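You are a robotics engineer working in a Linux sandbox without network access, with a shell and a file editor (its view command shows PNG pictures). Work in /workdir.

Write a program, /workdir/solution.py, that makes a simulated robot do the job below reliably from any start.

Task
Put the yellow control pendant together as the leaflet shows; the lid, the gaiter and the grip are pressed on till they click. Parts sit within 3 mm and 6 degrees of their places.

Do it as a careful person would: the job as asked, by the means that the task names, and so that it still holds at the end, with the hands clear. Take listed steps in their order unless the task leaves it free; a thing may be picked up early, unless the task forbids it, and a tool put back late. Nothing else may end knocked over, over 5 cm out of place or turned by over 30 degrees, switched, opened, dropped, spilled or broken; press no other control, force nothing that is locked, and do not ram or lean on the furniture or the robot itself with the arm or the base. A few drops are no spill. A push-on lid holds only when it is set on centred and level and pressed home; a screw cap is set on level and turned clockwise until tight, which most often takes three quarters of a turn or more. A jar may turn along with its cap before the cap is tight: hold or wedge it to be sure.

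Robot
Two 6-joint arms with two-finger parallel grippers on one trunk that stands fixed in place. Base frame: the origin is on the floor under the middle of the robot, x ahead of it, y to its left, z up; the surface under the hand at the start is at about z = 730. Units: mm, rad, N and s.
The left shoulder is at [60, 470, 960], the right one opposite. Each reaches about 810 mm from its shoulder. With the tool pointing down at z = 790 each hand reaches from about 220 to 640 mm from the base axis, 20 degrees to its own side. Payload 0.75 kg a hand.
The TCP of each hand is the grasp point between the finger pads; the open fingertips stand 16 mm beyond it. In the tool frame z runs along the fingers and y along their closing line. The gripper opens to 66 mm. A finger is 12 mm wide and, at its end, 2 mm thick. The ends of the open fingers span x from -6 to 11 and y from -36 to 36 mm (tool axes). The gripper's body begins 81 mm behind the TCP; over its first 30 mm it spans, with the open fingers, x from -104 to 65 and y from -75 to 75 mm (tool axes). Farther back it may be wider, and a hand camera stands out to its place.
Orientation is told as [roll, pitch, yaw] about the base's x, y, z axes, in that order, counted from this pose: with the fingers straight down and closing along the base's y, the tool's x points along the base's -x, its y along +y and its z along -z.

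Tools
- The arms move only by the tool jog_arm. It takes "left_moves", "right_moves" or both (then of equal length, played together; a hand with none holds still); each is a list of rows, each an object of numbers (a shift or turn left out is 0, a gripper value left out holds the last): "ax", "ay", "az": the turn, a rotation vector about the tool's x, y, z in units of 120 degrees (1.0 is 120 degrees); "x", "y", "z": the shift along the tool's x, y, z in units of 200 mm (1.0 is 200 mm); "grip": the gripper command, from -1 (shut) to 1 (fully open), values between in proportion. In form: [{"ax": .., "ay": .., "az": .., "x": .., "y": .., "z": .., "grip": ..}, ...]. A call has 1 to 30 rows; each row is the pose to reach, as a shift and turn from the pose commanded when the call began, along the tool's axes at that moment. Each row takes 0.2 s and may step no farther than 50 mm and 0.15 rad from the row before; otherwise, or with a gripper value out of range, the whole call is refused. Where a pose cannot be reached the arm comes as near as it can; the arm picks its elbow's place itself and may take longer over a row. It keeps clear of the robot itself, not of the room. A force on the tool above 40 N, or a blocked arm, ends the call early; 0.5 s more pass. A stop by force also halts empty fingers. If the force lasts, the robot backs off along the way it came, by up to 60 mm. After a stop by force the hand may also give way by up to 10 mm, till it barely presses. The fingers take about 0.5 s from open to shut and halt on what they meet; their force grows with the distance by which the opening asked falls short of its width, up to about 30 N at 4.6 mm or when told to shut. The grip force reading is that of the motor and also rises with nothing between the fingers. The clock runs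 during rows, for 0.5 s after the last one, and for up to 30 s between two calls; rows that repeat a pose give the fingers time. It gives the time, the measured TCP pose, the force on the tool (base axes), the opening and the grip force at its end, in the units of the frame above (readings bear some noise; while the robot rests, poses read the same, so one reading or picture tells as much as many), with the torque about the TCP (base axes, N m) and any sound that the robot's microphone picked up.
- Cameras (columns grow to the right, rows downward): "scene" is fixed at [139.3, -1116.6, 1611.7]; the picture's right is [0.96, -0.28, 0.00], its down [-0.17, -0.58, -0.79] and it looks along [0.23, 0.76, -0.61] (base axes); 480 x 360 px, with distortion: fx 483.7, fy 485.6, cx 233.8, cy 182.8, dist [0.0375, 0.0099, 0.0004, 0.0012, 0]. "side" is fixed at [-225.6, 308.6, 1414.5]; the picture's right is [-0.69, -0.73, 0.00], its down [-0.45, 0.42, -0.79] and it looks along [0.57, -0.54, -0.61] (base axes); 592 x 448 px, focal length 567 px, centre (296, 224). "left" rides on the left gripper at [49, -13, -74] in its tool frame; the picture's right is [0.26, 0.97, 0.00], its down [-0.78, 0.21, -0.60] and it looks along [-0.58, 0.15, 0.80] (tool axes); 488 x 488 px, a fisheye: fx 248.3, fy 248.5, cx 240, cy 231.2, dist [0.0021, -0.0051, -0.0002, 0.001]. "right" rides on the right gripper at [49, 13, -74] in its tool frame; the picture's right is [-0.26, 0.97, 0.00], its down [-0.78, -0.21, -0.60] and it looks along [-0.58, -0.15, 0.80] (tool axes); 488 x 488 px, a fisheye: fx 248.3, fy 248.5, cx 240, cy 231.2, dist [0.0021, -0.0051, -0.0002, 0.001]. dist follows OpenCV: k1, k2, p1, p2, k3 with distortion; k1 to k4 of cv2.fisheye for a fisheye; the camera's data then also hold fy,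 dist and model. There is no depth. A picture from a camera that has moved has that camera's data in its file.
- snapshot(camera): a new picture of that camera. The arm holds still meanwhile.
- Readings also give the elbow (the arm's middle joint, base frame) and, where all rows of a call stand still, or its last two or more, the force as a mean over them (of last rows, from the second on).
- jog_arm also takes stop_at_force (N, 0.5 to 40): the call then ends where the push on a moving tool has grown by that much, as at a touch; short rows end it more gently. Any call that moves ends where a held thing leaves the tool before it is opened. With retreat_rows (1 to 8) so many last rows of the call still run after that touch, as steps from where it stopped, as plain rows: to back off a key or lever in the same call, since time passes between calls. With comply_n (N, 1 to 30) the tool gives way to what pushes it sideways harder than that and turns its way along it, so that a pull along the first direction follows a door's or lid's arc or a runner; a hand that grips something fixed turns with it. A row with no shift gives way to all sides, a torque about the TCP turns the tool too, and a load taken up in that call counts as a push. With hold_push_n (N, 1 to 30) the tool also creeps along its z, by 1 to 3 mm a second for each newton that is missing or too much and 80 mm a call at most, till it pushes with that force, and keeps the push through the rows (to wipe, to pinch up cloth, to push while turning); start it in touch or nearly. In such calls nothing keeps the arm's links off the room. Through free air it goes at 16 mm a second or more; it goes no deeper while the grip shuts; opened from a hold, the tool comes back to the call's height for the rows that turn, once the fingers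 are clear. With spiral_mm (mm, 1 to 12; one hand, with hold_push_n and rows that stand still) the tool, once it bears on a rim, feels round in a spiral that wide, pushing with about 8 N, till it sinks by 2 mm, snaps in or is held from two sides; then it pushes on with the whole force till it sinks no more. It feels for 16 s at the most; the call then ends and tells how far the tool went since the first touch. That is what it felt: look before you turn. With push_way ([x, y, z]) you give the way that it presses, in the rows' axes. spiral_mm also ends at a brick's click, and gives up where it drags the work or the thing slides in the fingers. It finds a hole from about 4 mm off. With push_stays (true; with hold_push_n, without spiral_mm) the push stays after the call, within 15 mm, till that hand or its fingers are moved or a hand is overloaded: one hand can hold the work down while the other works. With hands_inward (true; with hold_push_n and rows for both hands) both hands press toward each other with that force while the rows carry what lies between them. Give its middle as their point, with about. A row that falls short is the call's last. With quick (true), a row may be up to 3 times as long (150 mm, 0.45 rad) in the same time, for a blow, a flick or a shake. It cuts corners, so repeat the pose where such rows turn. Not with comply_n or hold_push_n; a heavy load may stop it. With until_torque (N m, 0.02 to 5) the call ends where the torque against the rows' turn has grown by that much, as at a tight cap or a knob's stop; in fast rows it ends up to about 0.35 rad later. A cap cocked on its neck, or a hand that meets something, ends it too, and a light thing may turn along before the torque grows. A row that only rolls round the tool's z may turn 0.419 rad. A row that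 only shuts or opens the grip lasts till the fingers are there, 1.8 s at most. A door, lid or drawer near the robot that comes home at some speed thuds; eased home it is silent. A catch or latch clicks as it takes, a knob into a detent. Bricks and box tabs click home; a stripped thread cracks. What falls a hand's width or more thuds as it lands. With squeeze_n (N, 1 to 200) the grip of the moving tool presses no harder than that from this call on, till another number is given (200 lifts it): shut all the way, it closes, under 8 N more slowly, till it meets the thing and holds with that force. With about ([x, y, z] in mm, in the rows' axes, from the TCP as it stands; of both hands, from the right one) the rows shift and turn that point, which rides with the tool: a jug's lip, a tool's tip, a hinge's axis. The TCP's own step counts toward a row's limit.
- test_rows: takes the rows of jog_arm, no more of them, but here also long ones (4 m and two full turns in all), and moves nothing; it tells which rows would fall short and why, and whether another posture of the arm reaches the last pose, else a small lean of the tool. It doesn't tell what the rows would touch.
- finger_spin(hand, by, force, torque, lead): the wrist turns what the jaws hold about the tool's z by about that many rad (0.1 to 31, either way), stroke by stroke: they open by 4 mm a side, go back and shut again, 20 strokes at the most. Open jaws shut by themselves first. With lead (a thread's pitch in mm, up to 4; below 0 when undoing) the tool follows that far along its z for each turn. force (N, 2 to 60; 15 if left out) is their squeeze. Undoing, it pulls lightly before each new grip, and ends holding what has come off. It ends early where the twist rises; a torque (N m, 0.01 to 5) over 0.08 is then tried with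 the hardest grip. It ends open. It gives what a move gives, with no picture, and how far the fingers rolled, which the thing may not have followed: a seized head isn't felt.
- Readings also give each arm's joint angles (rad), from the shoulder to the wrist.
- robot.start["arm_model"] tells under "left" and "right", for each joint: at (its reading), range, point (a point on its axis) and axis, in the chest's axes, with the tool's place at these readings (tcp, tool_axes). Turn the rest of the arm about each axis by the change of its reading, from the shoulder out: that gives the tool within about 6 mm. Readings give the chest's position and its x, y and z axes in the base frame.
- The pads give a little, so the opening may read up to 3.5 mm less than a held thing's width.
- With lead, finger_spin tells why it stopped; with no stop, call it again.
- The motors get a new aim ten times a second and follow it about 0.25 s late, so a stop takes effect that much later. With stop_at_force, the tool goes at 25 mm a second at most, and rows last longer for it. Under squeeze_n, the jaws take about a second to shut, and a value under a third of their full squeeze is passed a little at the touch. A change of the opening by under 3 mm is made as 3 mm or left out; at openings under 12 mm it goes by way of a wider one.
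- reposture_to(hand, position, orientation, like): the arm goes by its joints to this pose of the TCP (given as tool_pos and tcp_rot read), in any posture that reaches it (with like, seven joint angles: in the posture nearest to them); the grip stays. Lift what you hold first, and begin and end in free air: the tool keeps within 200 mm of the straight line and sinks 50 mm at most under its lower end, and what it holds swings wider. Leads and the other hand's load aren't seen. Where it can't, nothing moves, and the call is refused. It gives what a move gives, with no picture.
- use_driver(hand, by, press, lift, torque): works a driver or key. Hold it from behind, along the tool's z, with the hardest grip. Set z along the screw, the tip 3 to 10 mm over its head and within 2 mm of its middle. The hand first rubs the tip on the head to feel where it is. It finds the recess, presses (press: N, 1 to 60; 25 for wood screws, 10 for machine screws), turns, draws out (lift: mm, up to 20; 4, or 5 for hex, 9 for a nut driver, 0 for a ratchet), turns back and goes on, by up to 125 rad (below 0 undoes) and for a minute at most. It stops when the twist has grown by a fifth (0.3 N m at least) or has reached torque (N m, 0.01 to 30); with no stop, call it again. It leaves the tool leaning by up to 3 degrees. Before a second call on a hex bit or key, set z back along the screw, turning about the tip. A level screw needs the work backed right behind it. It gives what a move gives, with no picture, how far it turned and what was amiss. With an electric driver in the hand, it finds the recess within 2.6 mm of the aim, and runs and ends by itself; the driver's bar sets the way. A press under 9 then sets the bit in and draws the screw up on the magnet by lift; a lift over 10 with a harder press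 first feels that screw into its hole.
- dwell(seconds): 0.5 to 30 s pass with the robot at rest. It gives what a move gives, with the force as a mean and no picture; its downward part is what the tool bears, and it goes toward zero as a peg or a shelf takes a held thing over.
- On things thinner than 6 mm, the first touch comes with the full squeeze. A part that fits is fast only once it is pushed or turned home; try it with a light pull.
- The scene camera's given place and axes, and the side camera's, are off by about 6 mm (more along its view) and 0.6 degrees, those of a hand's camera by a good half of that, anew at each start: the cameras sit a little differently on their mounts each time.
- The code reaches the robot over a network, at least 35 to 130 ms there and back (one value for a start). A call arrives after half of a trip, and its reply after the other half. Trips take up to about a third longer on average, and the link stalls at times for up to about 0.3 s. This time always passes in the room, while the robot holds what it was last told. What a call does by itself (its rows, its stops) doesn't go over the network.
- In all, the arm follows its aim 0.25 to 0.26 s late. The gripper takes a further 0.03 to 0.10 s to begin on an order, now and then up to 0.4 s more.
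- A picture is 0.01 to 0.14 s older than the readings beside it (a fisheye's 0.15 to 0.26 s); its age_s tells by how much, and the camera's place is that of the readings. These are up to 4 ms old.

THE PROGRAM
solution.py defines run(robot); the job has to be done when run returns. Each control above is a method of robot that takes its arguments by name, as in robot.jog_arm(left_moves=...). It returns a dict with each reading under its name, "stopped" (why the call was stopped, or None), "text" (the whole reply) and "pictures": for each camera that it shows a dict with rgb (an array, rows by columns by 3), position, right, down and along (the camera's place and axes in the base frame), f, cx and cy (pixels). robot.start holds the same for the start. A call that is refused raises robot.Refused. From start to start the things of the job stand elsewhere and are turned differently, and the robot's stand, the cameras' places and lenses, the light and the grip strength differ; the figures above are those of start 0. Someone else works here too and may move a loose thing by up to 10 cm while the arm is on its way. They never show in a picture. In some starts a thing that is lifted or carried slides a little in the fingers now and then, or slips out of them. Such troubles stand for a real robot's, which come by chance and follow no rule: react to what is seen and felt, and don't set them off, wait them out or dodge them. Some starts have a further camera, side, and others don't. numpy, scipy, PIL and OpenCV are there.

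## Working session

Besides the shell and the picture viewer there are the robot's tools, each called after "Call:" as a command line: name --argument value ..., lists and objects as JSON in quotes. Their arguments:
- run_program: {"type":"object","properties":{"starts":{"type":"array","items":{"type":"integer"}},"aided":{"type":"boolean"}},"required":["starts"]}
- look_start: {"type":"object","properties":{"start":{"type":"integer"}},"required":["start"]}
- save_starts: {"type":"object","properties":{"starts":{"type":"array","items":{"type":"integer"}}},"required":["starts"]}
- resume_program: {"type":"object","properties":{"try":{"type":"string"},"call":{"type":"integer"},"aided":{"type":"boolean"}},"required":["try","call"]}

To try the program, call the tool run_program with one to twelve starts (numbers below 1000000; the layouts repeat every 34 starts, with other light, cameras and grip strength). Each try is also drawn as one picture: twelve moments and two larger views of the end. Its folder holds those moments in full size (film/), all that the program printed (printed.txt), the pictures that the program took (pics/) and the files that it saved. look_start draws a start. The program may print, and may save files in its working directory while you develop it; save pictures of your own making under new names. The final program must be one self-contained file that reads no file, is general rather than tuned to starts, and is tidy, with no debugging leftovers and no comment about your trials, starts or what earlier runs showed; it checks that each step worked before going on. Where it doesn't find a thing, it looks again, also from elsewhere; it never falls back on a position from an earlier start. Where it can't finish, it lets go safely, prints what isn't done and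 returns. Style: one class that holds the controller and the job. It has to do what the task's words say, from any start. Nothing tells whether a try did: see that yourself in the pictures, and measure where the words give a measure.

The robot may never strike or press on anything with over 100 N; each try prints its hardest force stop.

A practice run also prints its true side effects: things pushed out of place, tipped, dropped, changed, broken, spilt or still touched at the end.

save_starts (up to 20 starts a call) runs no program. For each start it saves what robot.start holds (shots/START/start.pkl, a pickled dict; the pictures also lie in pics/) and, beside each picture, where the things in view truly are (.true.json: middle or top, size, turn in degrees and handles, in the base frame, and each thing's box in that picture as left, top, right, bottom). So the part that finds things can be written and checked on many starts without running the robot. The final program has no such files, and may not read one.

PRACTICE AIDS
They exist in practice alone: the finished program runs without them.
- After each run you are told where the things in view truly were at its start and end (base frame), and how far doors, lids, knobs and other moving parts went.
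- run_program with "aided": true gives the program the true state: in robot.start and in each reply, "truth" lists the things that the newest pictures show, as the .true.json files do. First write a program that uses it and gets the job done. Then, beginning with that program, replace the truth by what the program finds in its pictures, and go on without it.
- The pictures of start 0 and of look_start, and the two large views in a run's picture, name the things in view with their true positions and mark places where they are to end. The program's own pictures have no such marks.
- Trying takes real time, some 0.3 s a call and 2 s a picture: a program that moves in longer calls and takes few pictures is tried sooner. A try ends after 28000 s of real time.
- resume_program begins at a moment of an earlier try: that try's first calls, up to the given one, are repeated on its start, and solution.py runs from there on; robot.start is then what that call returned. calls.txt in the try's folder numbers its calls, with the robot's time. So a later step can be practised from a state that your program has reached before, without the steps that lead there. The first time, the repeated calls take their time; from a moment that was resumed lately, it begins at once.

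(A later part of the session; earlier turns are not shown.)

```bash
cd /workdir && ls && wc -l src/*.py && cat eng.py
```

```text
__pycache__
base.py
cal_006_start9.pkl
case_fit.pkl
dv.py
eng.py
fit_case.py
fit_finger.py
fitparts.py
mount9.pkl
old_linkage.py
pics
runs
shots
solution.py
src
start0
t1.py
t2.py
t3.py
t4.py
t5.py
t5b.py
t6.py
tab.py
tab.txt
truth_all.pkl
v
  247 src/a_geom.py
    8 src/b_pal.py
  175 src/c_vision.py
  101 src/d_arm.py
  145 src/e_shapes.py
  145 src/f_ctl.py
  821 total
import glob
_src=''.join(open(_f).read() for _f in sorted(glob.glob('/workdir/src/*.py')))
import os,linecache
_fn='/workdir/_all.py'; linecache.cache[_fn]=(len(_src),None,_src.splitlines(True),_fn)
exec(compile(_src,_fn,'exec'))
np.set_printoptions(precision=2,suppress=True,linewidth=200)
def _fmt(a):
    if isinstance(a,(float,np.floating)): return '%.3g'%a if abs(a)<10 else '%.1f'%a
    return str(a)
PendantJob.note=lambda self,*a: print('[%s]'%getattr(self,'reply',{}).get('time',0),*map(_fmt,a))
import dv,pickle
def draw(pic,items,s=2,scene=(),gam=0.8,box=None):
    im=np.clip(255*(dv.up(pic.rgb,s).clip(0,255)/255.)**gam,0,255).astype(np.uint8)
    for k,(sol,T) in enumerate(items):
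        o=Outline(pic,sol,T,[x for j,x in enumerate(items) if j!=k]+list(scene))
        if not len(o.points): continue
        o.search(T,1.5); m=o.misses(T)
        for u,mm,w in zip(o.pixels,m,o.quality):
            cv2.circle(im,(int(round(((u[0]+.5)*s-.5)*8)),int(round(((u[1]+.5)*s-.5)*8))),7,(0,255,0) if abs(mm)<0.8 and w>0.3 else (255,0,255),-1,cv2.LINE_AA,3)
    if box is not None: im=im[box[1]*s:box[3]*s,box[0]*s:box[2]*s]
    return im[::-1,::-1] if pic.fisheye else im
def tpose(t): return frame([t['centre'][0],t['centre'][1],t['foot_top_z'][0]],yaw=np.radians(t['yaw']))
def thing(e,n,i=0): return [t for t in e if t['name']==n][i]
def simple_mask(pic):
    d=(pic.rgb.max(2)<62).astype(np.uint8)
    d=cv2.morphologyEx(d,cv2.MORPH_OPEN,np.ones((5,5)))
    n,l=cv2.connectedComponents(d); m=(l==l[2,2])|(l==l[485,2])|(l==l[485,485])|(l==l[2,485])
    return cv2.dilate(m.astype(np.uint8),np.ones((5,5)))
def multifit(model,par,free,views,rounds=(4,3,2,1.5,1.5),spread=(5,5,5,.1,.1,.1),verbose=True):
    """views: list of [pic,pose,scene]; fits the poses and the model's free dims."""
    par=dict(par)
    for reach in rounds:
        sol=model(**par); H=np.zeros((len(free),)*2); g=np.zeros(len(free)); ag=[]
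        for v in views:
            pic,T,scene=v[:3]
            T,a,inf=fit_shape(pic,sol,T,spread,scene,reaches=(reach,)); v[1]=T; ag.append(a)
            if not free: continue
            o=Outline(pic,sol,T,scene)
            if len(o.points)<8: continue
            o.search(T,reach); m=o.misses(T)
            w=o.weight/(1+(m/max(.5,reach/4))**2)**2
            J=np.stack([(o.misses(T@step(n))-m)/n.sum() for n in np.diag([.02]*3+[2e-4]*3)],1)
            eye=apply(inverse(T),pic.pose[:3,3]); K=[]
            from scipy.spatial import cKDTree
            def allp(sl):
                out=[]
                for s0,s1 in zip(sol,sl):
                    e=s1.edges(eye,0.1); out+= [x[0] for x in e]
                return np.vstack(out)
            P0=allp(sol); t0=cKDTree(P0); q0=P0[t0.query(o.points)[1]]
            def pr(P): return np.sum(pic.project(apply(T,P))*o.across,1)
            for f in free:
                p2=dict(par); p2[f]+=0.25; P1=allp(model(**p2)); q1=P1[cKDTree(P1).query(q0)[1]]
                K.append((pr(q1)-pr(q0))/0.25)
            K=np.array(K).T; K[np.abs(K)<0.15]=0
            A=J.T@(w[:,None]*J)+np.diag(np.array(spread,float)**-2.)*.8; B=J.T@(w[:,None]*K)
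            H+=K.T@(w[:,None]*K)-B.T@np.linalg.solve(A,B); g+=K.T@(w*m)-B.T@np.linalg.solve(A,J.T@(w*m))
        if free:
            d=-np.linalg.solve(H+np.eye(len(free))*1,g); sd=np.sqrt(np.diag(np.linalg.inv(H+np.eye(len(free))*1)))
            for f,x in zip(free,d): par[f]+=float(np.clip(x,-1.5,1.5))
        if verbose: print(reach,'agree %.2f'%np.mean(ag),{f:round(par[f],2) for f in free})
    if free and verbose: print('sd',dict(zip(free,sd.round(2).tolist())))
    return par
def aspic(d):
    p=Picture.__new__(Picture); p.__dict__=dict(d); p.rgb=p.rgb.astype(np.float32); return p
def gam(im,g=.75,top=255.): return np.clip(255*(np.clip(im,0,255)/top)**g,0,255).astype(np.uint8)
def crop(p,P,half,size=300,img=None,s=1):
    u=p.project(np.array(P,float)); r=max(8,half*p.focal[0]/norm(P-p.pose[:3,3]))
    k=size/(2*r); M=np.array([[-k,0,size/2+k*u[0]],[0,-k,size/2+k*u[1]]])
    return cv2.warpAffine(gam(p.rgb),M,(size,size),flags=cv2.INTER_CUBIC),M
def show(p,items,P,half,size=300,scene=()):
    im,M=crop(p,P,half,size)
    for k,(sol,T) in enumerate(items):
        o=Outline(p,sol,T,[x for j,x in enumerate(items) if j!=k]+list(scene),spacing=2)
        if not len(o.points): continue
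        o.search(T,1.5); m=o.misses(T)
        for u,mm,w in zip(o.pixels@M[:,:2].T+M[:,2],m,o.quality):
            cv2.circle(im,(int(u[0]*8),int(u[1]*8)),8,(0,255,0) if abs(mm)<0.8 and w>0.3 else (255,0,255),-1,cv2.LINE_AA,3)
    return im
```

```bash
cd /workdir && cat src/a_geom.py src/b_pal.py src/c_vision.py
```

```text
import time
from dataclasses import dataclass
from functools import lru_cache

import cv2
import numpy as np
from scipy import ndimage
from scipy.optimize import least_squares
from scipy.spatial import ConvexHull
from scipy.spatial.transform import Rotation

# ---------------------------------------------------------------- geometry

UP = np.array([0.0, 0.0, 1.0])
TOOL_DOWN = np.diag([-1.0, 1.0, -1.0])


def unit(v):
    v = np.asarray(v, float)
    return v / (np.linalg.norm(v, axis=-1, keepdims=True) + 1e-12)


def norm(v):
    return float(np.linalg.norm(v))


def turn(vector):
    """Rotation matrix of a rotation vector."""
    return cv2.Rodrigues(np.asarray(vector, float).reshape(3))[0]


def turn_vector(matrix):
    """Rotation vector of a rotation matrix."""
    spin = np.array([matrix[2, 1] - matrix[1, 2], matrix[0, 2] - matrix[2, 0], matrix[1, 0] - matrix[0, 1]]) / 2
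    cosine = (np.trace(matrix[:3, :3]) - 1) / 2
    if cosine < -0.9:
        return Rotation.from_matrix(matrix[:3, :3]).as_rotvec()
    return spin * np.arctan2(norm(spin) + 1e-12, cosine) / (norm(spin) + 1e-12)


def frame(place=(0, 0, 0), axes=None, yaw=None):
    """A pose as a 4 x 4 matrix."""
    pose = np.eye(4)
    pose[:3, 3] = place
    if axes is not None:
        pose[:3, :3] = axes
    if yaw is not None:
        pose[:3, :3] = turn(UP * yaw) @ pose[:3, :3]
    return pose


def inverse(pose):
    return frame(-pose[:3, :3].T @ pose[:3, 3], pose[:3, :3].T)


def apply(pose, points):
    return np.asarray(points, float) @ pose[:3, :3].T + pose[:3, 3]


def step(change):
    """The pose of a shift and a turn, given as six numbers."""
    return frame(change[:3], turn(change[3:]))


def gap(start, end):
    """The shift and turn from one pose to another, in the first one's axes."""
    between = inverse(start) @ end
    return np.r_[between[:3, 3], turn_vector(between)]


def shifted(pose, by):
    return frame(by) @ pose


def heading(pose):
    return float(np.arctan2(pose[1, 0], pose[0, 0]))


def lean(pose):
    return float(np.arccos(np.clip(abs(pose[2, 2]), 0, 1)))


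def surety(information, least_spread):
    """The matrix that scales a fit's errors to unit size; it is never surer than the least spread."""
    return np.linalg.inv(np.linalg.cholesky(np.linalg.inv(information) + np.diag(np.square(least_spread))))


def wrap(angle, period=2 * np.pi):
    return (angle + period / 2) % period - period / 2


# ---------------------------------------------------------------- shapes


def tube_span(origin, rays, x, y, radius, slope=0.0):
    """Where rays enter and leave an upright cone whose radius is radius + slope * z."""
    ox, oy, r = origin[0] - x, origin[1] - y, radius + slope * origin[2]
    a = rays[:, 0] ** 2 + rays[:, 1] ** 2 - (slope * rays[:, 2]) ** 2
    a = np.where(np.abs(a) < 1e-9, 1e-9, a)
    b = ox * rays[:, 0] + oy * rays[:, 1] - r * slope * rays[:, 2]
    square = b * b - a * (ox * ox + oy * oy - r * r)
    root = np.sqrt(np.maximum(square, 0))
    first, second = (-b - root) / a, (-b + root) / a
    widening = slope * rays[:, 2] > 0
    enter = np.where(a > 0, first, np.where(widening, first, -1e9))
    leave = np.where(a > 0, second, np.where(widening, 1e9, second))
    return np.where((square < 0) & (a > 0), 1e9, enter), leave


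def circle(x, y, z, radius, spacing):
    angle = np.linspace(0, 2 * np.pi, max(16, int(2 * np.pi * radius / spacing)), endpoint=False)
    c, s = np.cos(angle), np.sin(angle)
    return np.c_[x + radius * c, y + radius * s, z + 0 * c], np.c_[-s, c, 0 * c]


def line(start, end, spacing):
    count = max(1, int(round(norm(end - start) / spacing)))
    share = (np.arange(count) + 0.5) / count
    return start + share[:, None] * (end - start), np.tile(unit(end - start), (count, 1))


class Solid:
    """A convex body of one colour with upright round holes through it."""

    def __init__(self, colour, corners, holes):
        self.colour, self.corners, self.holes = colour, np.asarray(corners, float), holes
        self.low, self.high = self.corners.min(0), self.corners.max(0)
        self.middle = (self.low + self.high) / 2
        self.radius = norm(self.high - self.middle)

    def hit(self, origin, rays):
        """Distance and surface normal where each ray meets the body."""
        enter, leave, normal = self.span(origin, rays)
        for x, y, radius in self.holes:
            first, last = tube_span(origin, rays, x, y, radius)
            through = (first <= enter) & (enter < last)
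            enter = np.where(through, last, enter)
            wall = origin + rays[through] * last[through, None]
            normal[through] = unit(np.c_[x - wall[:, 0], y - wall[:, 1], 0 * wall[:, 0]])
        return np.where((enter < leave) & (enter > 0), enter, np.inf), normal

    def distance(self, points):
        """About how far points are outside the body."""
        inside_holes = [radius - np.hypot(points[:, 0] - x, points[:, 1] - y) for x, y, radius in self.holes]
        return np.max([self.outer_distance(points), *inside_holes], 0)

    def edges(self, eye, spacing):
        """Pairs of points and tangents along all edges and outlines."""
        rims = [circle(x, y, z, r, spacing) for x, y, r in self.holes for z in (self.low[2], self.high[2])]
        return rims + self.outer_edges(eye, spacing)


class Hull(Solid):
    """The convex hull of some corners."""

    def __init__(self, colour, corners, holes=()):
        super().__init__(colour, corners, holes)
        hull = ConvexHull(self.corners)
        self.planes = np.unique(hull.equations.round(6), axis=0)
        self.sides = {tuple(sorted(np.delete(face, k)))
                      for i, face in enumerate(hull.simplices) for k, j in enumerate(hull.neighbors[i])
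                      if hull.equations[i, :3] @ hull.equations[j, :3] < 0.9999}

    def span(self, origin, rays):
        rate = rays @ self.planes[:, :3].T
        rate[rate == 0] = 1e-12
        reach = -(self.planes[:, :3] @ origin + self.planes[:, 3]) / rate
        entries = np.where(rate < 0, reach, -np.inf)
        return entries.max(1), np.where(rate > 0, reach, np.inf).min(1), self.planes[entries.argmax(1), :3]

    def outer_distance(self, points):
        return (points @ self.planes[:, :3].T + self.planes[:, 3]).max(1)

    def outer_edges(self, eye, spacing):
        return [line(self.corners[i], self.corners[j], spacing) for i, j in self.sides]


def box(colour, xs, ys, zs, holes=()):
    return Hull(colour, [(x, y, z) for x in xs for y in ys for z in zs], holes)


class Round(Solid):
    """An upright cylinder or cone, with a bore if one is given."""

    def __init__(self, colour, radii, zs, x=0.0, y=0.0, bore=0.0):
        self.x, self.y, self.zs, self.radii = x, y, zs, np.broadcast_to(radii, 2)
        rings = [circle(x, y, z, r, r)[0] for z, r in zip(zs, self.radii)]
        super().__init__(colour, np.vstack(rings), [(x, y, bore)] if bore else [])
        self.slope = (self.radii[1] - self.radii[0]) / (zs[1] - zs[0])

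    def span(self, origin, rays):
        side, leave = tube_span(origin, rays, self.x, self.y, self.radii[0] - self.slope * self.zs[0], self.slope)
        ends = (np.array(self.zs)[:, None] - origin[2]) / (rays[:, 2] + 1e-12)
        outward = unit((origin + rays * side[:, None] - [self.x, self.y, 0]) * [1, 1, 0])
        normal = np.where((side > ends.min(0))[:, None], unit(outward - self.slope * UP), -np.sign(rays[:, 2:]) * UP)
        return np.maximum(side, ends.min(0)), np.minimum(leave, ends.max(0)), normal

    def outer_distance(self, points):
        radius = self.radii[0] + self.slope * (points[:, 2].clip(*self.zs) - self.zs[0])
        beside = np.hypot(points[:, 0] - self.x, points[:, 1] - self.y) - radius
        return np.maximum(beside, np.maximum(self.zs[0] - points[:, 2], points[:, 2] - self.zs[1]))

    def outer_edges(self, eye, spacing):
        found = [circle(self.x, self.y, z, r, spacing) for z, r in zip(self.zs, self.radii)]
        away = np.hypot(eye[0] - self.x, eye[1] - self.y)
        radius = self.radii[0] + self.slope * (eye[2] - self.zs[0])
        if abs(radius) < away:
            for sign in (-1, 1):
                angle = np.arctan2(eye[1] - self.y, eye[0] - self.x) + sign * np.arccos(radius / away)
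                ends = [np.array([self.x + r * np.cos(angle), self.y + r * np.sin(angle), z])
                        for z, r in zip(self.zs, self.radii)]
                found.append(line(*ends, spacing))
        return found


def cast(scene, origin, rays):
    """Depth, colour number and normal of what each ray meets first in a list of (solids, pose)."""
    depth, colour, normal = np.full(len(rays), np.inf), np.zeros(len(rays), int), np.tile(UP, (len(rays), 1))
    for solids, pose in scene:
        start, ways = apply(inverse(pose), origin), rays @ pose[:3, :3]
        for solid in solids:
            toward = solid.middle - start
            near = np.flatnonzero((ways @ toward) ** 2 > toward @ toward - solid.radius ** 2)
            if len(near):
                reach, facing = solid.hit(start, ways[near])
                closer = reach < depth[near] - 1e-3
                near = near[closer]
                depth[near], colour[near], normal[near] = reach[closer], solid.colour, facing[closer] @ pose[:3, :3].T
    return depth, colour, normal


def skin(solids, spacing):
    """Points on the edges of some solids."""
    edges = [points for solid in solids for points, _ in solid.edges(solid.middle, spacing)]
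    return np.vstack(edges + [solid.corners for solid in solids if isinstance(solid, Hull)])


def clearance(points, scene, enough=30.0):
    """The least distance from points to a list of (solids, pose)."""
    least = enough
    for solids, pose in scene:
        local = apply(inverse(pose), points)
        low, high = np.min([s.low for s in solids], 0), np.max([s.high for s in solids], 0)
        local = local[np.all((local > low - least) & (local < high + least), 1)]
        if len(local):
            least = min(least, *(solid.distance(local).min() for solid in solids))
    return least
TABLE, PLATE, YELLOW, BLACK, RED, GREY, STEEL, GREEN, WHITE, BLUE, WOOD, GOLD, MIRROR = range(13)
PALETTE = [(145, 142, 105), (105, 98, 85), (175, 122, 38), (42, 39, 34), (135, 48, 36), (125, 116, 100),
           (170, 160, 135), (48, 88, 42), (190, 175, 145), (42, 55, 72), (145, 98, 52), (190, 140, 50), (0, 0, 0)]
EDGE_TRUST = np.array([1, 1, 1, 1, 1, 1, 0.6, 1, 1, 1, 1, 0.6, 0])
EDGE_NOISE = 0.9
LENS_RIM = 1.05
HAND_ROW = 425
TABLE_HEIGHT = 730.0
# ---------------------------------------------------------------- pictures


def tone(rgb):
    """Lightness, redness and yellowness on a log scale."""
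    log = np.log(np.asarray(rgb, np.float32) + 10)
    r, g, b = log[..., 0], log[..., 1], log[..., 2]
    return np.stack([(r + g + b) / 3, r - g, g - b], -1)


TONES = tone(np.array(PALETTE))
TONE_WEIGHT = np.array([0.45, 1.3, 1.0])


class Picture:
    """A camera's picture with its lens and its pose in the base frame."""

    def __init__(self, data):
        self.rgb = np.asarray(data["rgb"], np.float32)
        self.focal = np.array([data["f"], data.get("fy", data["f"])])
        self.centre = np.array([data["cx"], data["cy"]])
        self.fisheye = data.get("model") == "fisheye"
        self.dist = np.array(data.get("dist", np.zeros(5)), float)
        axes = np.array([data["right"], data["down"], data["along"]], float).T
        self.pose = frame(data["position"], Rotation.from_matrix(axes).as_matrix())
        self.hidden = np.zeros(self.rgb.shape[:2], np.uint8)

    def pixels(self, points):
        """Pixels of points given in the camera's frame."""
        x, y, z = np.moveaxis(points, -1, 0)
        if self.fisheye:
            radius = np.hypot(x, y) + 1e-9
            angle = np.arctan2(radius, z)
            scale = angle * np.polyval(np.r_[self.dist[::-1], 1], angle ** 2) / radius
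            return np.stack([x * scale, y * scale], -1) * self.focal + self.centre
        x, y = x / np.maximum(z, 1e-3), y / np.maximum(z, 1e-3)
        k1, k2, p1, p2, k3 = self.dist
        r2 = np.minimum(x * x + y * y, 4)
        scale = 1 + r2 * (k1 + r2 * (k2 + r2 * k3))
        bent = [x * scale + 2 * p1 * x * y + p2 * (r2 + 2 * x * x), y * scale + p1 * (r2 + 2 * y * y) + 2 * p2 * x * y]
        return np.stack(bent, -1) * self.focal + self.centre

    def project(self, points):
        return self.pixels(apply(inverse(self.pose), points))

    def rays(self, pixels):
        """Unit directions of pixels, in the base frame."""
        flat = (np.asarray(pixels, float) - self.centre) / self.focal
        if self.fisheye:
            radius = np.linalg.norm(flat, axis=-1, keepdims=True) + 1e-9
            angle = radius
            for _ in range(3):
                angle = radius / np.polyval(np.r_[self.dist[::-1], 1], angle ** 2)
            ways = np.concatenate([flat / radius * np.sin(angle), np.cos(angle)], -1)
        else:
            ways = np.concatenate([flat, np.ones_like(flat[..., :1])], -1)
            for _ in range(3):
                ways[..., :2] += flat - (self.pixels(ways) - self.centre) / self.focal
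        return unit(ways) @ self.pose[:3, :3].T

    def sample(self, pixels, image=None):
        """Interpolated values at an array of pixels."""
        image = self.rgb if image is None else image
        grid = pixels.astype(np.float32).reshape(len(pixels), -1, 2)
        values = cv2.remap(image, grid, None, cv2.INTER_LINEAR, borderMode=cv2.BORDER_REPLICATE)
        return values.reshape(pixels.shape[:-1] + image.shape[2:])

    def hide(self, solids, pose):
        """Mark the pixels that the hand covers."""
        eye = apply(inverse(pose), self.pose[:3, 3])
        for solid in solids:
            ways = unit(solid.corners - eye)
            ahead = unit(ways.mean(0))
            flat = ways / (ways @ ahead)[:, None] @ np.linalg.svd(ahead[None])[2][1:].T
            rim = solid.corners[ConvexHull(flat).vertices]
            rim = np.linspace(rim, np.roll(rim, -1, 0), 10, axis=1).reshape(-1, 3)
            cv2.fillPoly(self.hidden, [(self.project(apply(pose, rim)) * 4).round().astype(np.int32)], 1, shift=2)
        self.hidden = cv2.dilate(self.hidden, cv2.getStructuringElement(cv2.MORPH_ELLIPSE, (5, 5)))
        self.hidden[HAND_ROW:] = 1

    def shows(self, pixels):
        """Whether pixels lie in the picture and clear of the hand."""
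        inside = np.all((pixels > 3) & (pixels < np.array(self.rgb.shape[1::-1]) - 4), -1)
        if self.fisheye:
            inside &= np.linalg.norm((pixels - self.centre) / self.focal, axis=-1) < LENS_RIM
        spots = np.where(inside[..., None], pixels, 0).round().astype(int)
        return inside & (self.hidden[spots[..., 1], spots[..., 0]] == 0)


class Outline:
    """The edges of a shape that a picture should show, and where it does show them."""

    def __init__(self, picture, solids, pose, scene=(), spacing=3.0):
        eye = picture.pose[:3, 3]
        local_eye = apply(inverse(pose), eye)
        parts = []
        for solid in solids:
            pitch = spacing * max(norm(solid.middle - local_eye), 60) / picture.focal[0]
            parts += solid.edges(local_eye, pitch)
        points, tangents = (np.vstack(part) for part in zip(*parts))
        world = apply(pose, points)
        pixels = picture.project(world)
        along = picture.project(apply(pose, points + 0.1 * tangents)) - pixels
        distance = np.linalg.norm(world - eye, axis=1)
        keep = picture.shows(pixels) & (np.linalg.norm(along, axis=1) > 0.025 * picture.focal[0] / distance)
        scene = [(solids, pose), *scene]
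        keep[keep] = cast(scene, eye, unit(world[keep] - eye))[0] > distance[keep] - 0.25
        points, pixels, across = points[keep], pixels[keep], unit(along[keep])[:, ::-1] * [1, -1]
        sides = np.vstack([pixels - 0.9 * across, pixels + 0.9 * across])
        _, colour, normal = cast(scene, eye, picture.rays(sides))
        tones = TONES[colour] + np.outer(normal[:, 2].clip(0, 1) - 1, [0.45, 0, 0])
        (colour_a, colour_b), (tone_a, tone_b) = np.split(colour, 2), np.split(tones, 2)
        contrast = (tone_b - tone_a) * TONE_WEIGHT
        crease = colour_a == colour_b
        keep = (np.linalg.norm(contrast, axis=1) > 0.1) & ~(crease & (colour_a != YELLOW) & (colour_a != GREY))
        keep &= (colour_a != MIRROR) & (colour_b != MIRROR)
        self.picture, self.points, self.pixels, self.across = picture, points[keep], pixels[keep], across[keep]
        self.contrast, self.colours = contrast[keep], np.c_[colour_a, colour_b][keep]
        self.trust = np.where(crease, 0.4, 1.0)[keep] * EDGE_TRUST[self.colours].min(1)
        self.found, self.weight = self.pixels, self.trust

    def search(self, pose, reach):
        """Look across each edge, up to reach pixels from where the pose puts it."""
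        pixels = self.picture.project(apply(pose, self.points))
        offsets = np.arange(-2 * round(reach) - 7, 2 * round(reach) + 8) / 2
        spots = pixels[:, None] + offsets[None, :, None] * self.across[:, None]
        along = self.across[:, None, ::-1] * [1, -1]
        profile = sum(self.picture.sample(spots + k * along) for k in (-1, 0, 1)) / 3
        tones = tone(profile) * TONE_WEIGHT
        change = (tones[:, 6:] - tones[:, :-6])[:, 2:-2]
        size = np.linalg.norm(self.contrast, axis=1)
        match = np.einsum("nkc,nc->nk", change, self.contrast / size[:, None])
        match = np.clip(match / np.minimum(size, 0.35)[:, None], 0, None) ** 0.7
        match *= np.clip(np.einsum("nkc,nc->nk", unit(change), unit(self.contrast)), 0, 1)
        match *= self.picture.shows(spots[:, 5:-5])
        best = (match * np.exp(-0.5 * (offsets[5:-5] / reach) ** 2)).argmax(1)
        rows = np.arange(len(best))
        way = unit(profile[rows, best + 8] - profile[rows, best + 2])
        slope = np.einsum("nkc,nc->nk", profile[:, 2:] - profile[:, :-2], way)
        window = best[:, None] + 4 + np.arange(-3, 4)
        peak = window[rows, slope[rows[:, None], window].argmax(1)]
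        before, top, after = (slope[rows, peak + k] for k in (-1, 0, 1))
        fine = np.clip((before - after) / (2 * np.minimum(before + after - 2 * top, -1e-3)), -1, 1)
        self.found = pixels + (offsets[peak + 1] + fine / 2)[:, None] * self.across
        self.quality = np.clip((match[rows, best] - 0.25) / 0.5, 0, 1)
        self.weight = self.trust * self.quality

    def misses(self, pose):
        return np.sum((self.picture.project(apply(pose, self.points)) - self.found) * self.across, 1)

    def agreement(self, pose):
        """The share of the edges that lie where the pose puts them."""
        return float(np.sum(self.weight * (np.abs(self.misses(pose)) < 1.1)) / (self.trust.sum() + 4))


def fit_shape(picture, solids, guess, spread, scene=(), reaches=(6, 4, 2.5, 1.5), start=None):
    """Move a shape till its edges match a picture; spread tells how sure the guess is, in its own axes.

    Gives the pose, the share of edges that agree, and the information matrix.
    """
    spread = np.asarray(spread, float)
    prior = np.diag(spread ** -2.0) if spread.ndim == 1 else spread
    pose, nudges = guess if start is None else start, np.diag([0.02] * 3 + [2e-4] * 3)
    for reach in reaches:
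        outline = Outline(picture, solids, pose, scene)
        if len(outline.points) < 8:
            return guess, 0.0, prior
        outline.search(pose, reach)
        for scale in np.geomspace(reach / 2, max(reach / 5, 0.45), 4):
            miss = outline.misses(pose)
            rates = np.stack([(outline.misses(pose @ step(n)) - miss) / n.sum() for n in nudges], 1)
            weight = outline.weight / (1 + (miss / scale) ** 2) ** 2 / EDGE_NOISE ** 2
            information = rates.T @ (weight[:, None] * rates) + prior
            pose = pose @ step(-np.linalg.solve(information, rates.T @ (weight * miss) + prior @ gap(guess, pose)))
    return pose, outline.agreement(pose), information
```

```bash
cd /workdir && cat src/d_arm.py src/e_shapes.py
```

```text
# ---------------------------------------------------------------- arms

JOINT_LIMITS = np.array([(-3.0, 3.0), (-1.7, 1.19), (0.45, 2.9), (-2.6, 2.6), (0.25, 2.15), (-2.98, 2.98)])
MOUNT_SPREAD = np.array([3, 3, 3, 0.008, 0.008, 0.008])
OFFSET_SPREAD = 0.03


def about_y(angle):
    c, s = np.cos(angle), np.sin(angle)
    return np.array([[c, 0, s], [0, 1, 0], [-s, 0, c]])


def about_z(angle):
    c, s = np.cos(angle), np.sin(angle)
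    return np.array([[c, -s, 0], [s, c, 0], [0, 0, 1]])


class Arm:
    """What is known of one arm: its links, its readings, their errors and the seat of its camera."""

    def __init__(self, side, start):
        model = start["arm_model"][side]
        shoulder, elbow, wrist = np.array(model["point"])[[1, 3, 5]]
        self.side, self.shoulder = side, shoulder + start["chest position"]
        self.upper, self.fore, self.hand = norm(elbow - shoulder), norm(wrist - elbow), norm(model["tcp"] - wrist)
        self.crank = np.arcsin(np.cross(UP, unit(elbow - shoulder)) @ model["axis"][1]) - model["at"][1]
        self.offsets, self.sightings, self.load = np.zeros(6), [], None
        self.read(start)
        self.aim = self.reading + self.sag(self.reading)
        self.mount = inverse(self.pose) @ Picture(start["pictures"][side]).pose
        self.finger_sighting = inverse(self.mount), np.diag(1 / MOUNT_SPREAD)
        self.elbow_way = 1

    def read(self, reply):
        axes = Rotation.from_euler("xyz", reply[self.side + "_tcp_rot"]).as_matrix() @ TOOL_DOWN
        self.reading = self.solve(frame(reply[self.side + "_tool_pos"], axes))
        self.opening = reply[self.side + "_grip_width"]
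        self.force = np.array(reply.get(self.side + "_mean force", reply[self.side + "_ft_force"]))

    @property
    def angles(self):
        return self.reading + self.offsets

    @property
    def pose(self):
        return self.forward(self.angles)

    def forward(self, q):
        """The tool's pose at some joint angles."""
        waist = about_z(q[0])
        forearm = waist @ about_y(q[1] + q[2])
        axes = forearm @ about_z(q[3]) @ about_y(q[4]) @ about_z(q[5])
        elbow = self.shoulder + self.upper * (waist @ about_y(q[1] + self.crank))[:, 2]
        return frame(elbow + self.fore * forearm[:, 2] + self.hand * axes[:, 2], axes)

    def solve(self, pose):
        """The joint angles of a pose; out of reach they are those of the stretched arm."""
        x, y, z = pose[:3, 3] - self.hand * pose[:3, 2] - self.shoulder
        cosine = (x * x + y * y + z * z - self.upper ** 2 - self.fore ** 2) / (2 * self.upper * self.fore)
        bend = np.arccos(min(1, max(-1, cosine)))
        rise = np.arctan2(self.fore * np.sin(bend), self.upper + self.fore * np.cos(bend))
        arm = np.arctan2(y, x), np.arctan2(np.hypot(x, y), z) - rise - self.crank, bend + self.crank
        wrist = (about_z(arm[0]) @ about_y(arm[1] + arm[2])).T @ pose[:3, :3]
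        return np.array([*arm, np.arctan2(wrist[1, 2], wrist[0, 2]), np.arccos(min(1, max(-1, wrist[2, 2]))),
                         np.arctan2(wrist[2, 1], -wrist[2, 0])])

    def room(self, q):
        """How far the nearest joint is from the end of its range."""
        reading = q - self.offsets
        return float(min((reading - JOINT_LIMITS[:, 0]).min(), (JOINT_LIMITS[:, 1] - reading).min()))

    def rates(self, q):
        """How the tool's point moves with each joint."""
        place = self.forward(q)[:3, 3]
        return np.stack([(self.forward(q + 1e-4 * e)[:3, 3] - place) / 1e-4 for e in np.eye(6)], 1)

    def wrist(self, q):
        return apply(self.forward(q), [0, 0, -self.hand])

    def stretch(self, q):
        """The level distance from the shoulder to the wrist."""
        return self.upper * np.sin(q[1] + self.crank) + self.fore * np.sin(q[1] + q[2])

    def sag(self, q):
        """By how much the joints' aims must lead them to bear the arm's weight."""
        return np.array([0, -4.3e-5 * self.stretch(q), -0.009, 0, 0, 0])

    def play(self, q):
        """By how much the joints' aims must lead them to overcome friction."""
        return np.array([0.003, 2.5e-5 * self.stretch(q), 0.008, 0.0035, 0.0035, 0.0035])

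    def misfits(self, change, case):
        """How badly the sightings agree with a change to the offsets and the camera's seat."""
        offsets, mount = self.offsets + change[:6], self.mount @ step(change[6:12])
        seen, surety = self.finger_sighting
        misses = [offsets / OFFSET_SPREAD, surety @ gap(seen, inverse(mount))]
        for reading, seen, surety in self.sightings:
            misses.append(surety @ gap(seen, inverse(self.forward(reading + offsets) @ mount) @ case))
        return np.concatenate(misses)


# ---------------------------------------------------------------- the hand and the things

OPEN = 66.0
FINGERTIP = np.array([2.0, 0.0, 15.5])
BLADE = [(8.5, 0.1, 14.8), (-1.2, 0, 14.3), (8.5, 1.7, 14.8), (-1.2, 1.6, 14.3), (-26.6, 7.1, -57), (-26.6, 19, -57),
         (26.5, 6, -48.3), (18, 22, -32)]
KNUCKLE = [(19 + 8.9 * np.cos(a), y, -51.1 + 8.9 * np.sin(a)) for a in np.arange(12) * np.pi / 6 for y in (8, 26.4)]
ROOT = [(x, y, z) for x in (-17.7, 20) for y in (7.3, 26.4) for z in (-58, -85)]
PAD = [(x, y, z) for x in (-6, 6) for y in (0, 2) for z in (0, 15.5)]
HAND_POINTS = skin([box(BLACK, (-24, 24), (-77, 77), (-111, -78)), box(BLACK, (-36, 36), (-42, 42), (-200, -85)),
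                    box(BLACK, (-116, -20), (-28, 28), (-155, -98)), box(BLACK, (20, 68), (-30, 30), (-100, -64))], 14)


@lru_cache(maxsize=None)
def fingers(opening, pieces=(0, 1, 2)):
    """The two fingers in the tool's frame."""
    return [Hull(BLACK, (np.array((BLADE, KNUCKLE, ROOT, PAD)[piece]) + [0, opening / 2, 0]) * [1, side, 1])
            for piece in pieces for side in (-1, 1)]


@lru_cache(maxsize=None)
def finger_points(opening):
    return np.vstack([skin(fingers(opening, (0, 3)), 4), skin(fingers(opening, (1, 2)), 20)])


def walls(colour, outer, inner, zs, x=0.0):
    """A rectangular frame, given by its outer and inner half sizes."""
    return [solid for k in (-1, 1) for solid in (
        box(colour, (x - outer[0], x + outer[0]), (k * inner[1], k * outer[1]), zs),
        box(colour, (x + k * inner[0], x + k * outer[0]), (-inner[1], inner[1]), zs))]


def case_shape():
    solids = [box(PLATE, (-110, 110), (-48, 48), (0.8, 11.8)), box(YELLOW, (-87.2, 87.2), (-21.3, 21.3), (11.8, 16))]
    for k in (-1, 1):
        solids += [box(YELLOW, (-93.1, 93.1), (k * 21.3, k * 27.1), (11.8, 44)),
                   box(YELLOW, (-88.6, 88.6), (k * 21.3, k * 23), (44, 47.4)),
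                   box(YELLOW, (k * 87.2, k * 93.1), (-21.3, 21.3), (11.8, 26)),
                   Round(MIRROR, 3, (16, 41.4), k * POST), Round(STEEL, 2.1, (41.4, 42.4), k * POST)]
        for j in (-1, 1):
            solids += [box(YELLOW, (k * 87.2, k * 93.1), (j * 8.45, j * 21.3), (26, 44)),
                       box(YELLOW, (k * 87.2, k * 88.6), (j * 13.2, j * 21.3), (44, 47.4))]
    return solids


POST, KEYS, STICK = 62.0, -25.0, 36.0


@dataclass
class Grasp:
    """Where the pads meet a part, which way they close, and how far the tips go past that point."""
    point: tuple
    heading: float
    width: float
    bite: float
    cost: float = 0.0

    def hold(self, tilt):
        """The tool's pose in the part's frame."""
        axes = about_z(self.heading - np.pi / 2) @ about_y(tilt) @ TOOL_DOWN
        return frame(self.point, axes) @ frame(self.bite * UP - FINGERTIP)


@dataclass
class Kind:
    """A kind of thing; it looks the same after a turn by a whole circle divided by its symmetry."""
    name: str
    solids: list
    symmetry: int = 1
    grasps: tuple = ()
    squeeze: float = 15.0
    entry: float = 0.0
    hover: float = 0.0
    arrival: float = 0.0
    drop: float = 0.0

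    def __post_init__(self):
        self.points = skin(self.solids, 9)
        self.turns = [frame(yaw=2 * np.pi * k / self.symmetry) for k in range(self.symmetry)]
        self.height = max(solid.high[2] for solid in self.solids)
        self.middle = UP * self.height / 2


ROUND, ALONG, ACROSS = 24, (0.0, np.pi), (np.pi / 2, -np.pi / 2)
CASE = Kind("case", case_shape(), 2)
GROMMET = Kind(
    "slot grommet",
    [box(BLACK, (-3.4, 3.4), (-8.1, 8.1), (0.6, 17.6)), *(box(BLACK, (k * 3.4, k * 7.45), (-12, 12), (0.6, 17.6)) for k in (-1, 1))],
    2, [Grasp((0, 0, 10), 0, 15, 5), Grasp((0, 0, 13), 0, 15, 4, 0.2)], 20, entry=18, hover=25, arrival=30)
DAMPER = Kind(
    "damper ring", [Round(RED, 8, (0, 11.7), bore=3.5), Round(BLACK, 3.45, (0, 11.6))],
    ROUND, [Grasp((0, 0, 7.5), 0, 16, 3.5)], 10, entry=26.5, hover=31, arrival=38, drop=14)
BOARD = Kind(
    "joystick board",
    [box(GREEN, (-71, 71), (-18, 18), (0, 2.1), [(-POST, 0, 3.8), (POST, 0, 3.8)]),
     box(BLACK, (STICK - 11, STICK + 11), (-10.8, 10.8), (2.1, 14)), Round(MIRROR, 4, (14, 75), STICK),
     *walls(WHITE, (26.6, 16.5), (23.7, 13.6), (2.1, 6), KEYS), *(Round(GOLD, 5.9, (2.1, 2.3), KEYS + x) for x in (-12, 12))],
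    1, [Grasp((STICK, 0, 10), heading, 22, 4) for heading in ALONG + ACROSS], 30, entry=14.5, hover=23, arrival=30)
KEYPAD = Kind(
    "keypad",
    [box(GREY, (-23.1, 23.1), (-13.1, 13.1), (0.5, 4.2)), *(Round(GREY, 7.9, (4.2, 27.4), x) for x in (-12, 12))],
    2, [Grasp((12, 0, 21), heading, 16, 5) for heading in ACROSS], 15, entry=4, hover=7.5, arrival=25)
GASKET = Kind(
    "gasket", walls(BLUE, (93, 27), (89.2, 23.2), (1, 3.2)),
    2, [Grasp((x, 0, 2.5), heading, 54, 2, abs(x) / 300) for x in (0, 35, 70) for heading in ACROSS], 10,
    entry=4, hover=8, arrival=70)
LID = Kind(
    "lid",
    [box(YELLOW, (-93, 93), (-27, 27), (6.8, 11), [(KEYS - 12, 0, 9.5), (KEYS + 12, 0, 9.5), (STICK, 0, 11)]),
     Round(YELLOW, 14, (11, 15.5), STICK, bore=11)],
    1, [Grasp((x, 0, 9), heading, 54, 2.5, abs(x) / 150) for x in (0, -30, 30) for heading in ACROSS], 30,
    entry=7, hover=13, arrival=72)
GAITER = Kind(
    "gaiter",
    [Round(BLACK, 21.9, (0, 2.8)), Round(BLACK, 18.4, (2.8, 7)), Round(BLACK, (18.4, 10.1), (7, 27)), Round(BLACK, 7, (27, 33.8))],
    ROUND, [Grasp((0, 0, 31), 0, 14, 3)], 15, entry=24, hover=55, arrival=60)
COLLAR = Kind(
    "collar", [Round(STEEL, 25.2, (9.2, 9.5), bore=19.6)],
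    ROUND, [Grasp((0, 0, 5.5), 0, 50.5, 3.5)], 15, entry=5, hover=24, arrival=56)
GRIP = Kind(
    "grip",
    [Round(RED, (9.4, 12.4), (0, 4)), Round(RED, 12.4, (4, 20)), Round(RED, (12.4, 10.8), (20, 25)), Round(RED, (10.8, 6), (25, 27))],
    ROUND, [Grasp((0, 0, 14), 0, 25, 6)], 30, entry=15, hover=19, arrival=24)
REST = Kind("board rest", [box(WOOD, (-47, 47), (-75, 75), (0, 12))], 2)
LEAFLET = Kind("leaflet", [Hull(WHITE, [(x, y, z) for x in (-210, 210) for y, z in ((-96, 0), (96, 0), (96, 265))])])


@dataclass(eq=False)
class Thing:
    kind: Kind
    pose: np.ndarray = None
    seat: np.ndarray = None
    placed: bool = False


@dataclass
class Plan:
    """How to take a part and where to set it: its poses there, and the tool's pose in its frame."""
    cost: float
    grasp: Grasp
    hold: np.ndarray
    source: np.ndarray
    goal: np.ndarray
```

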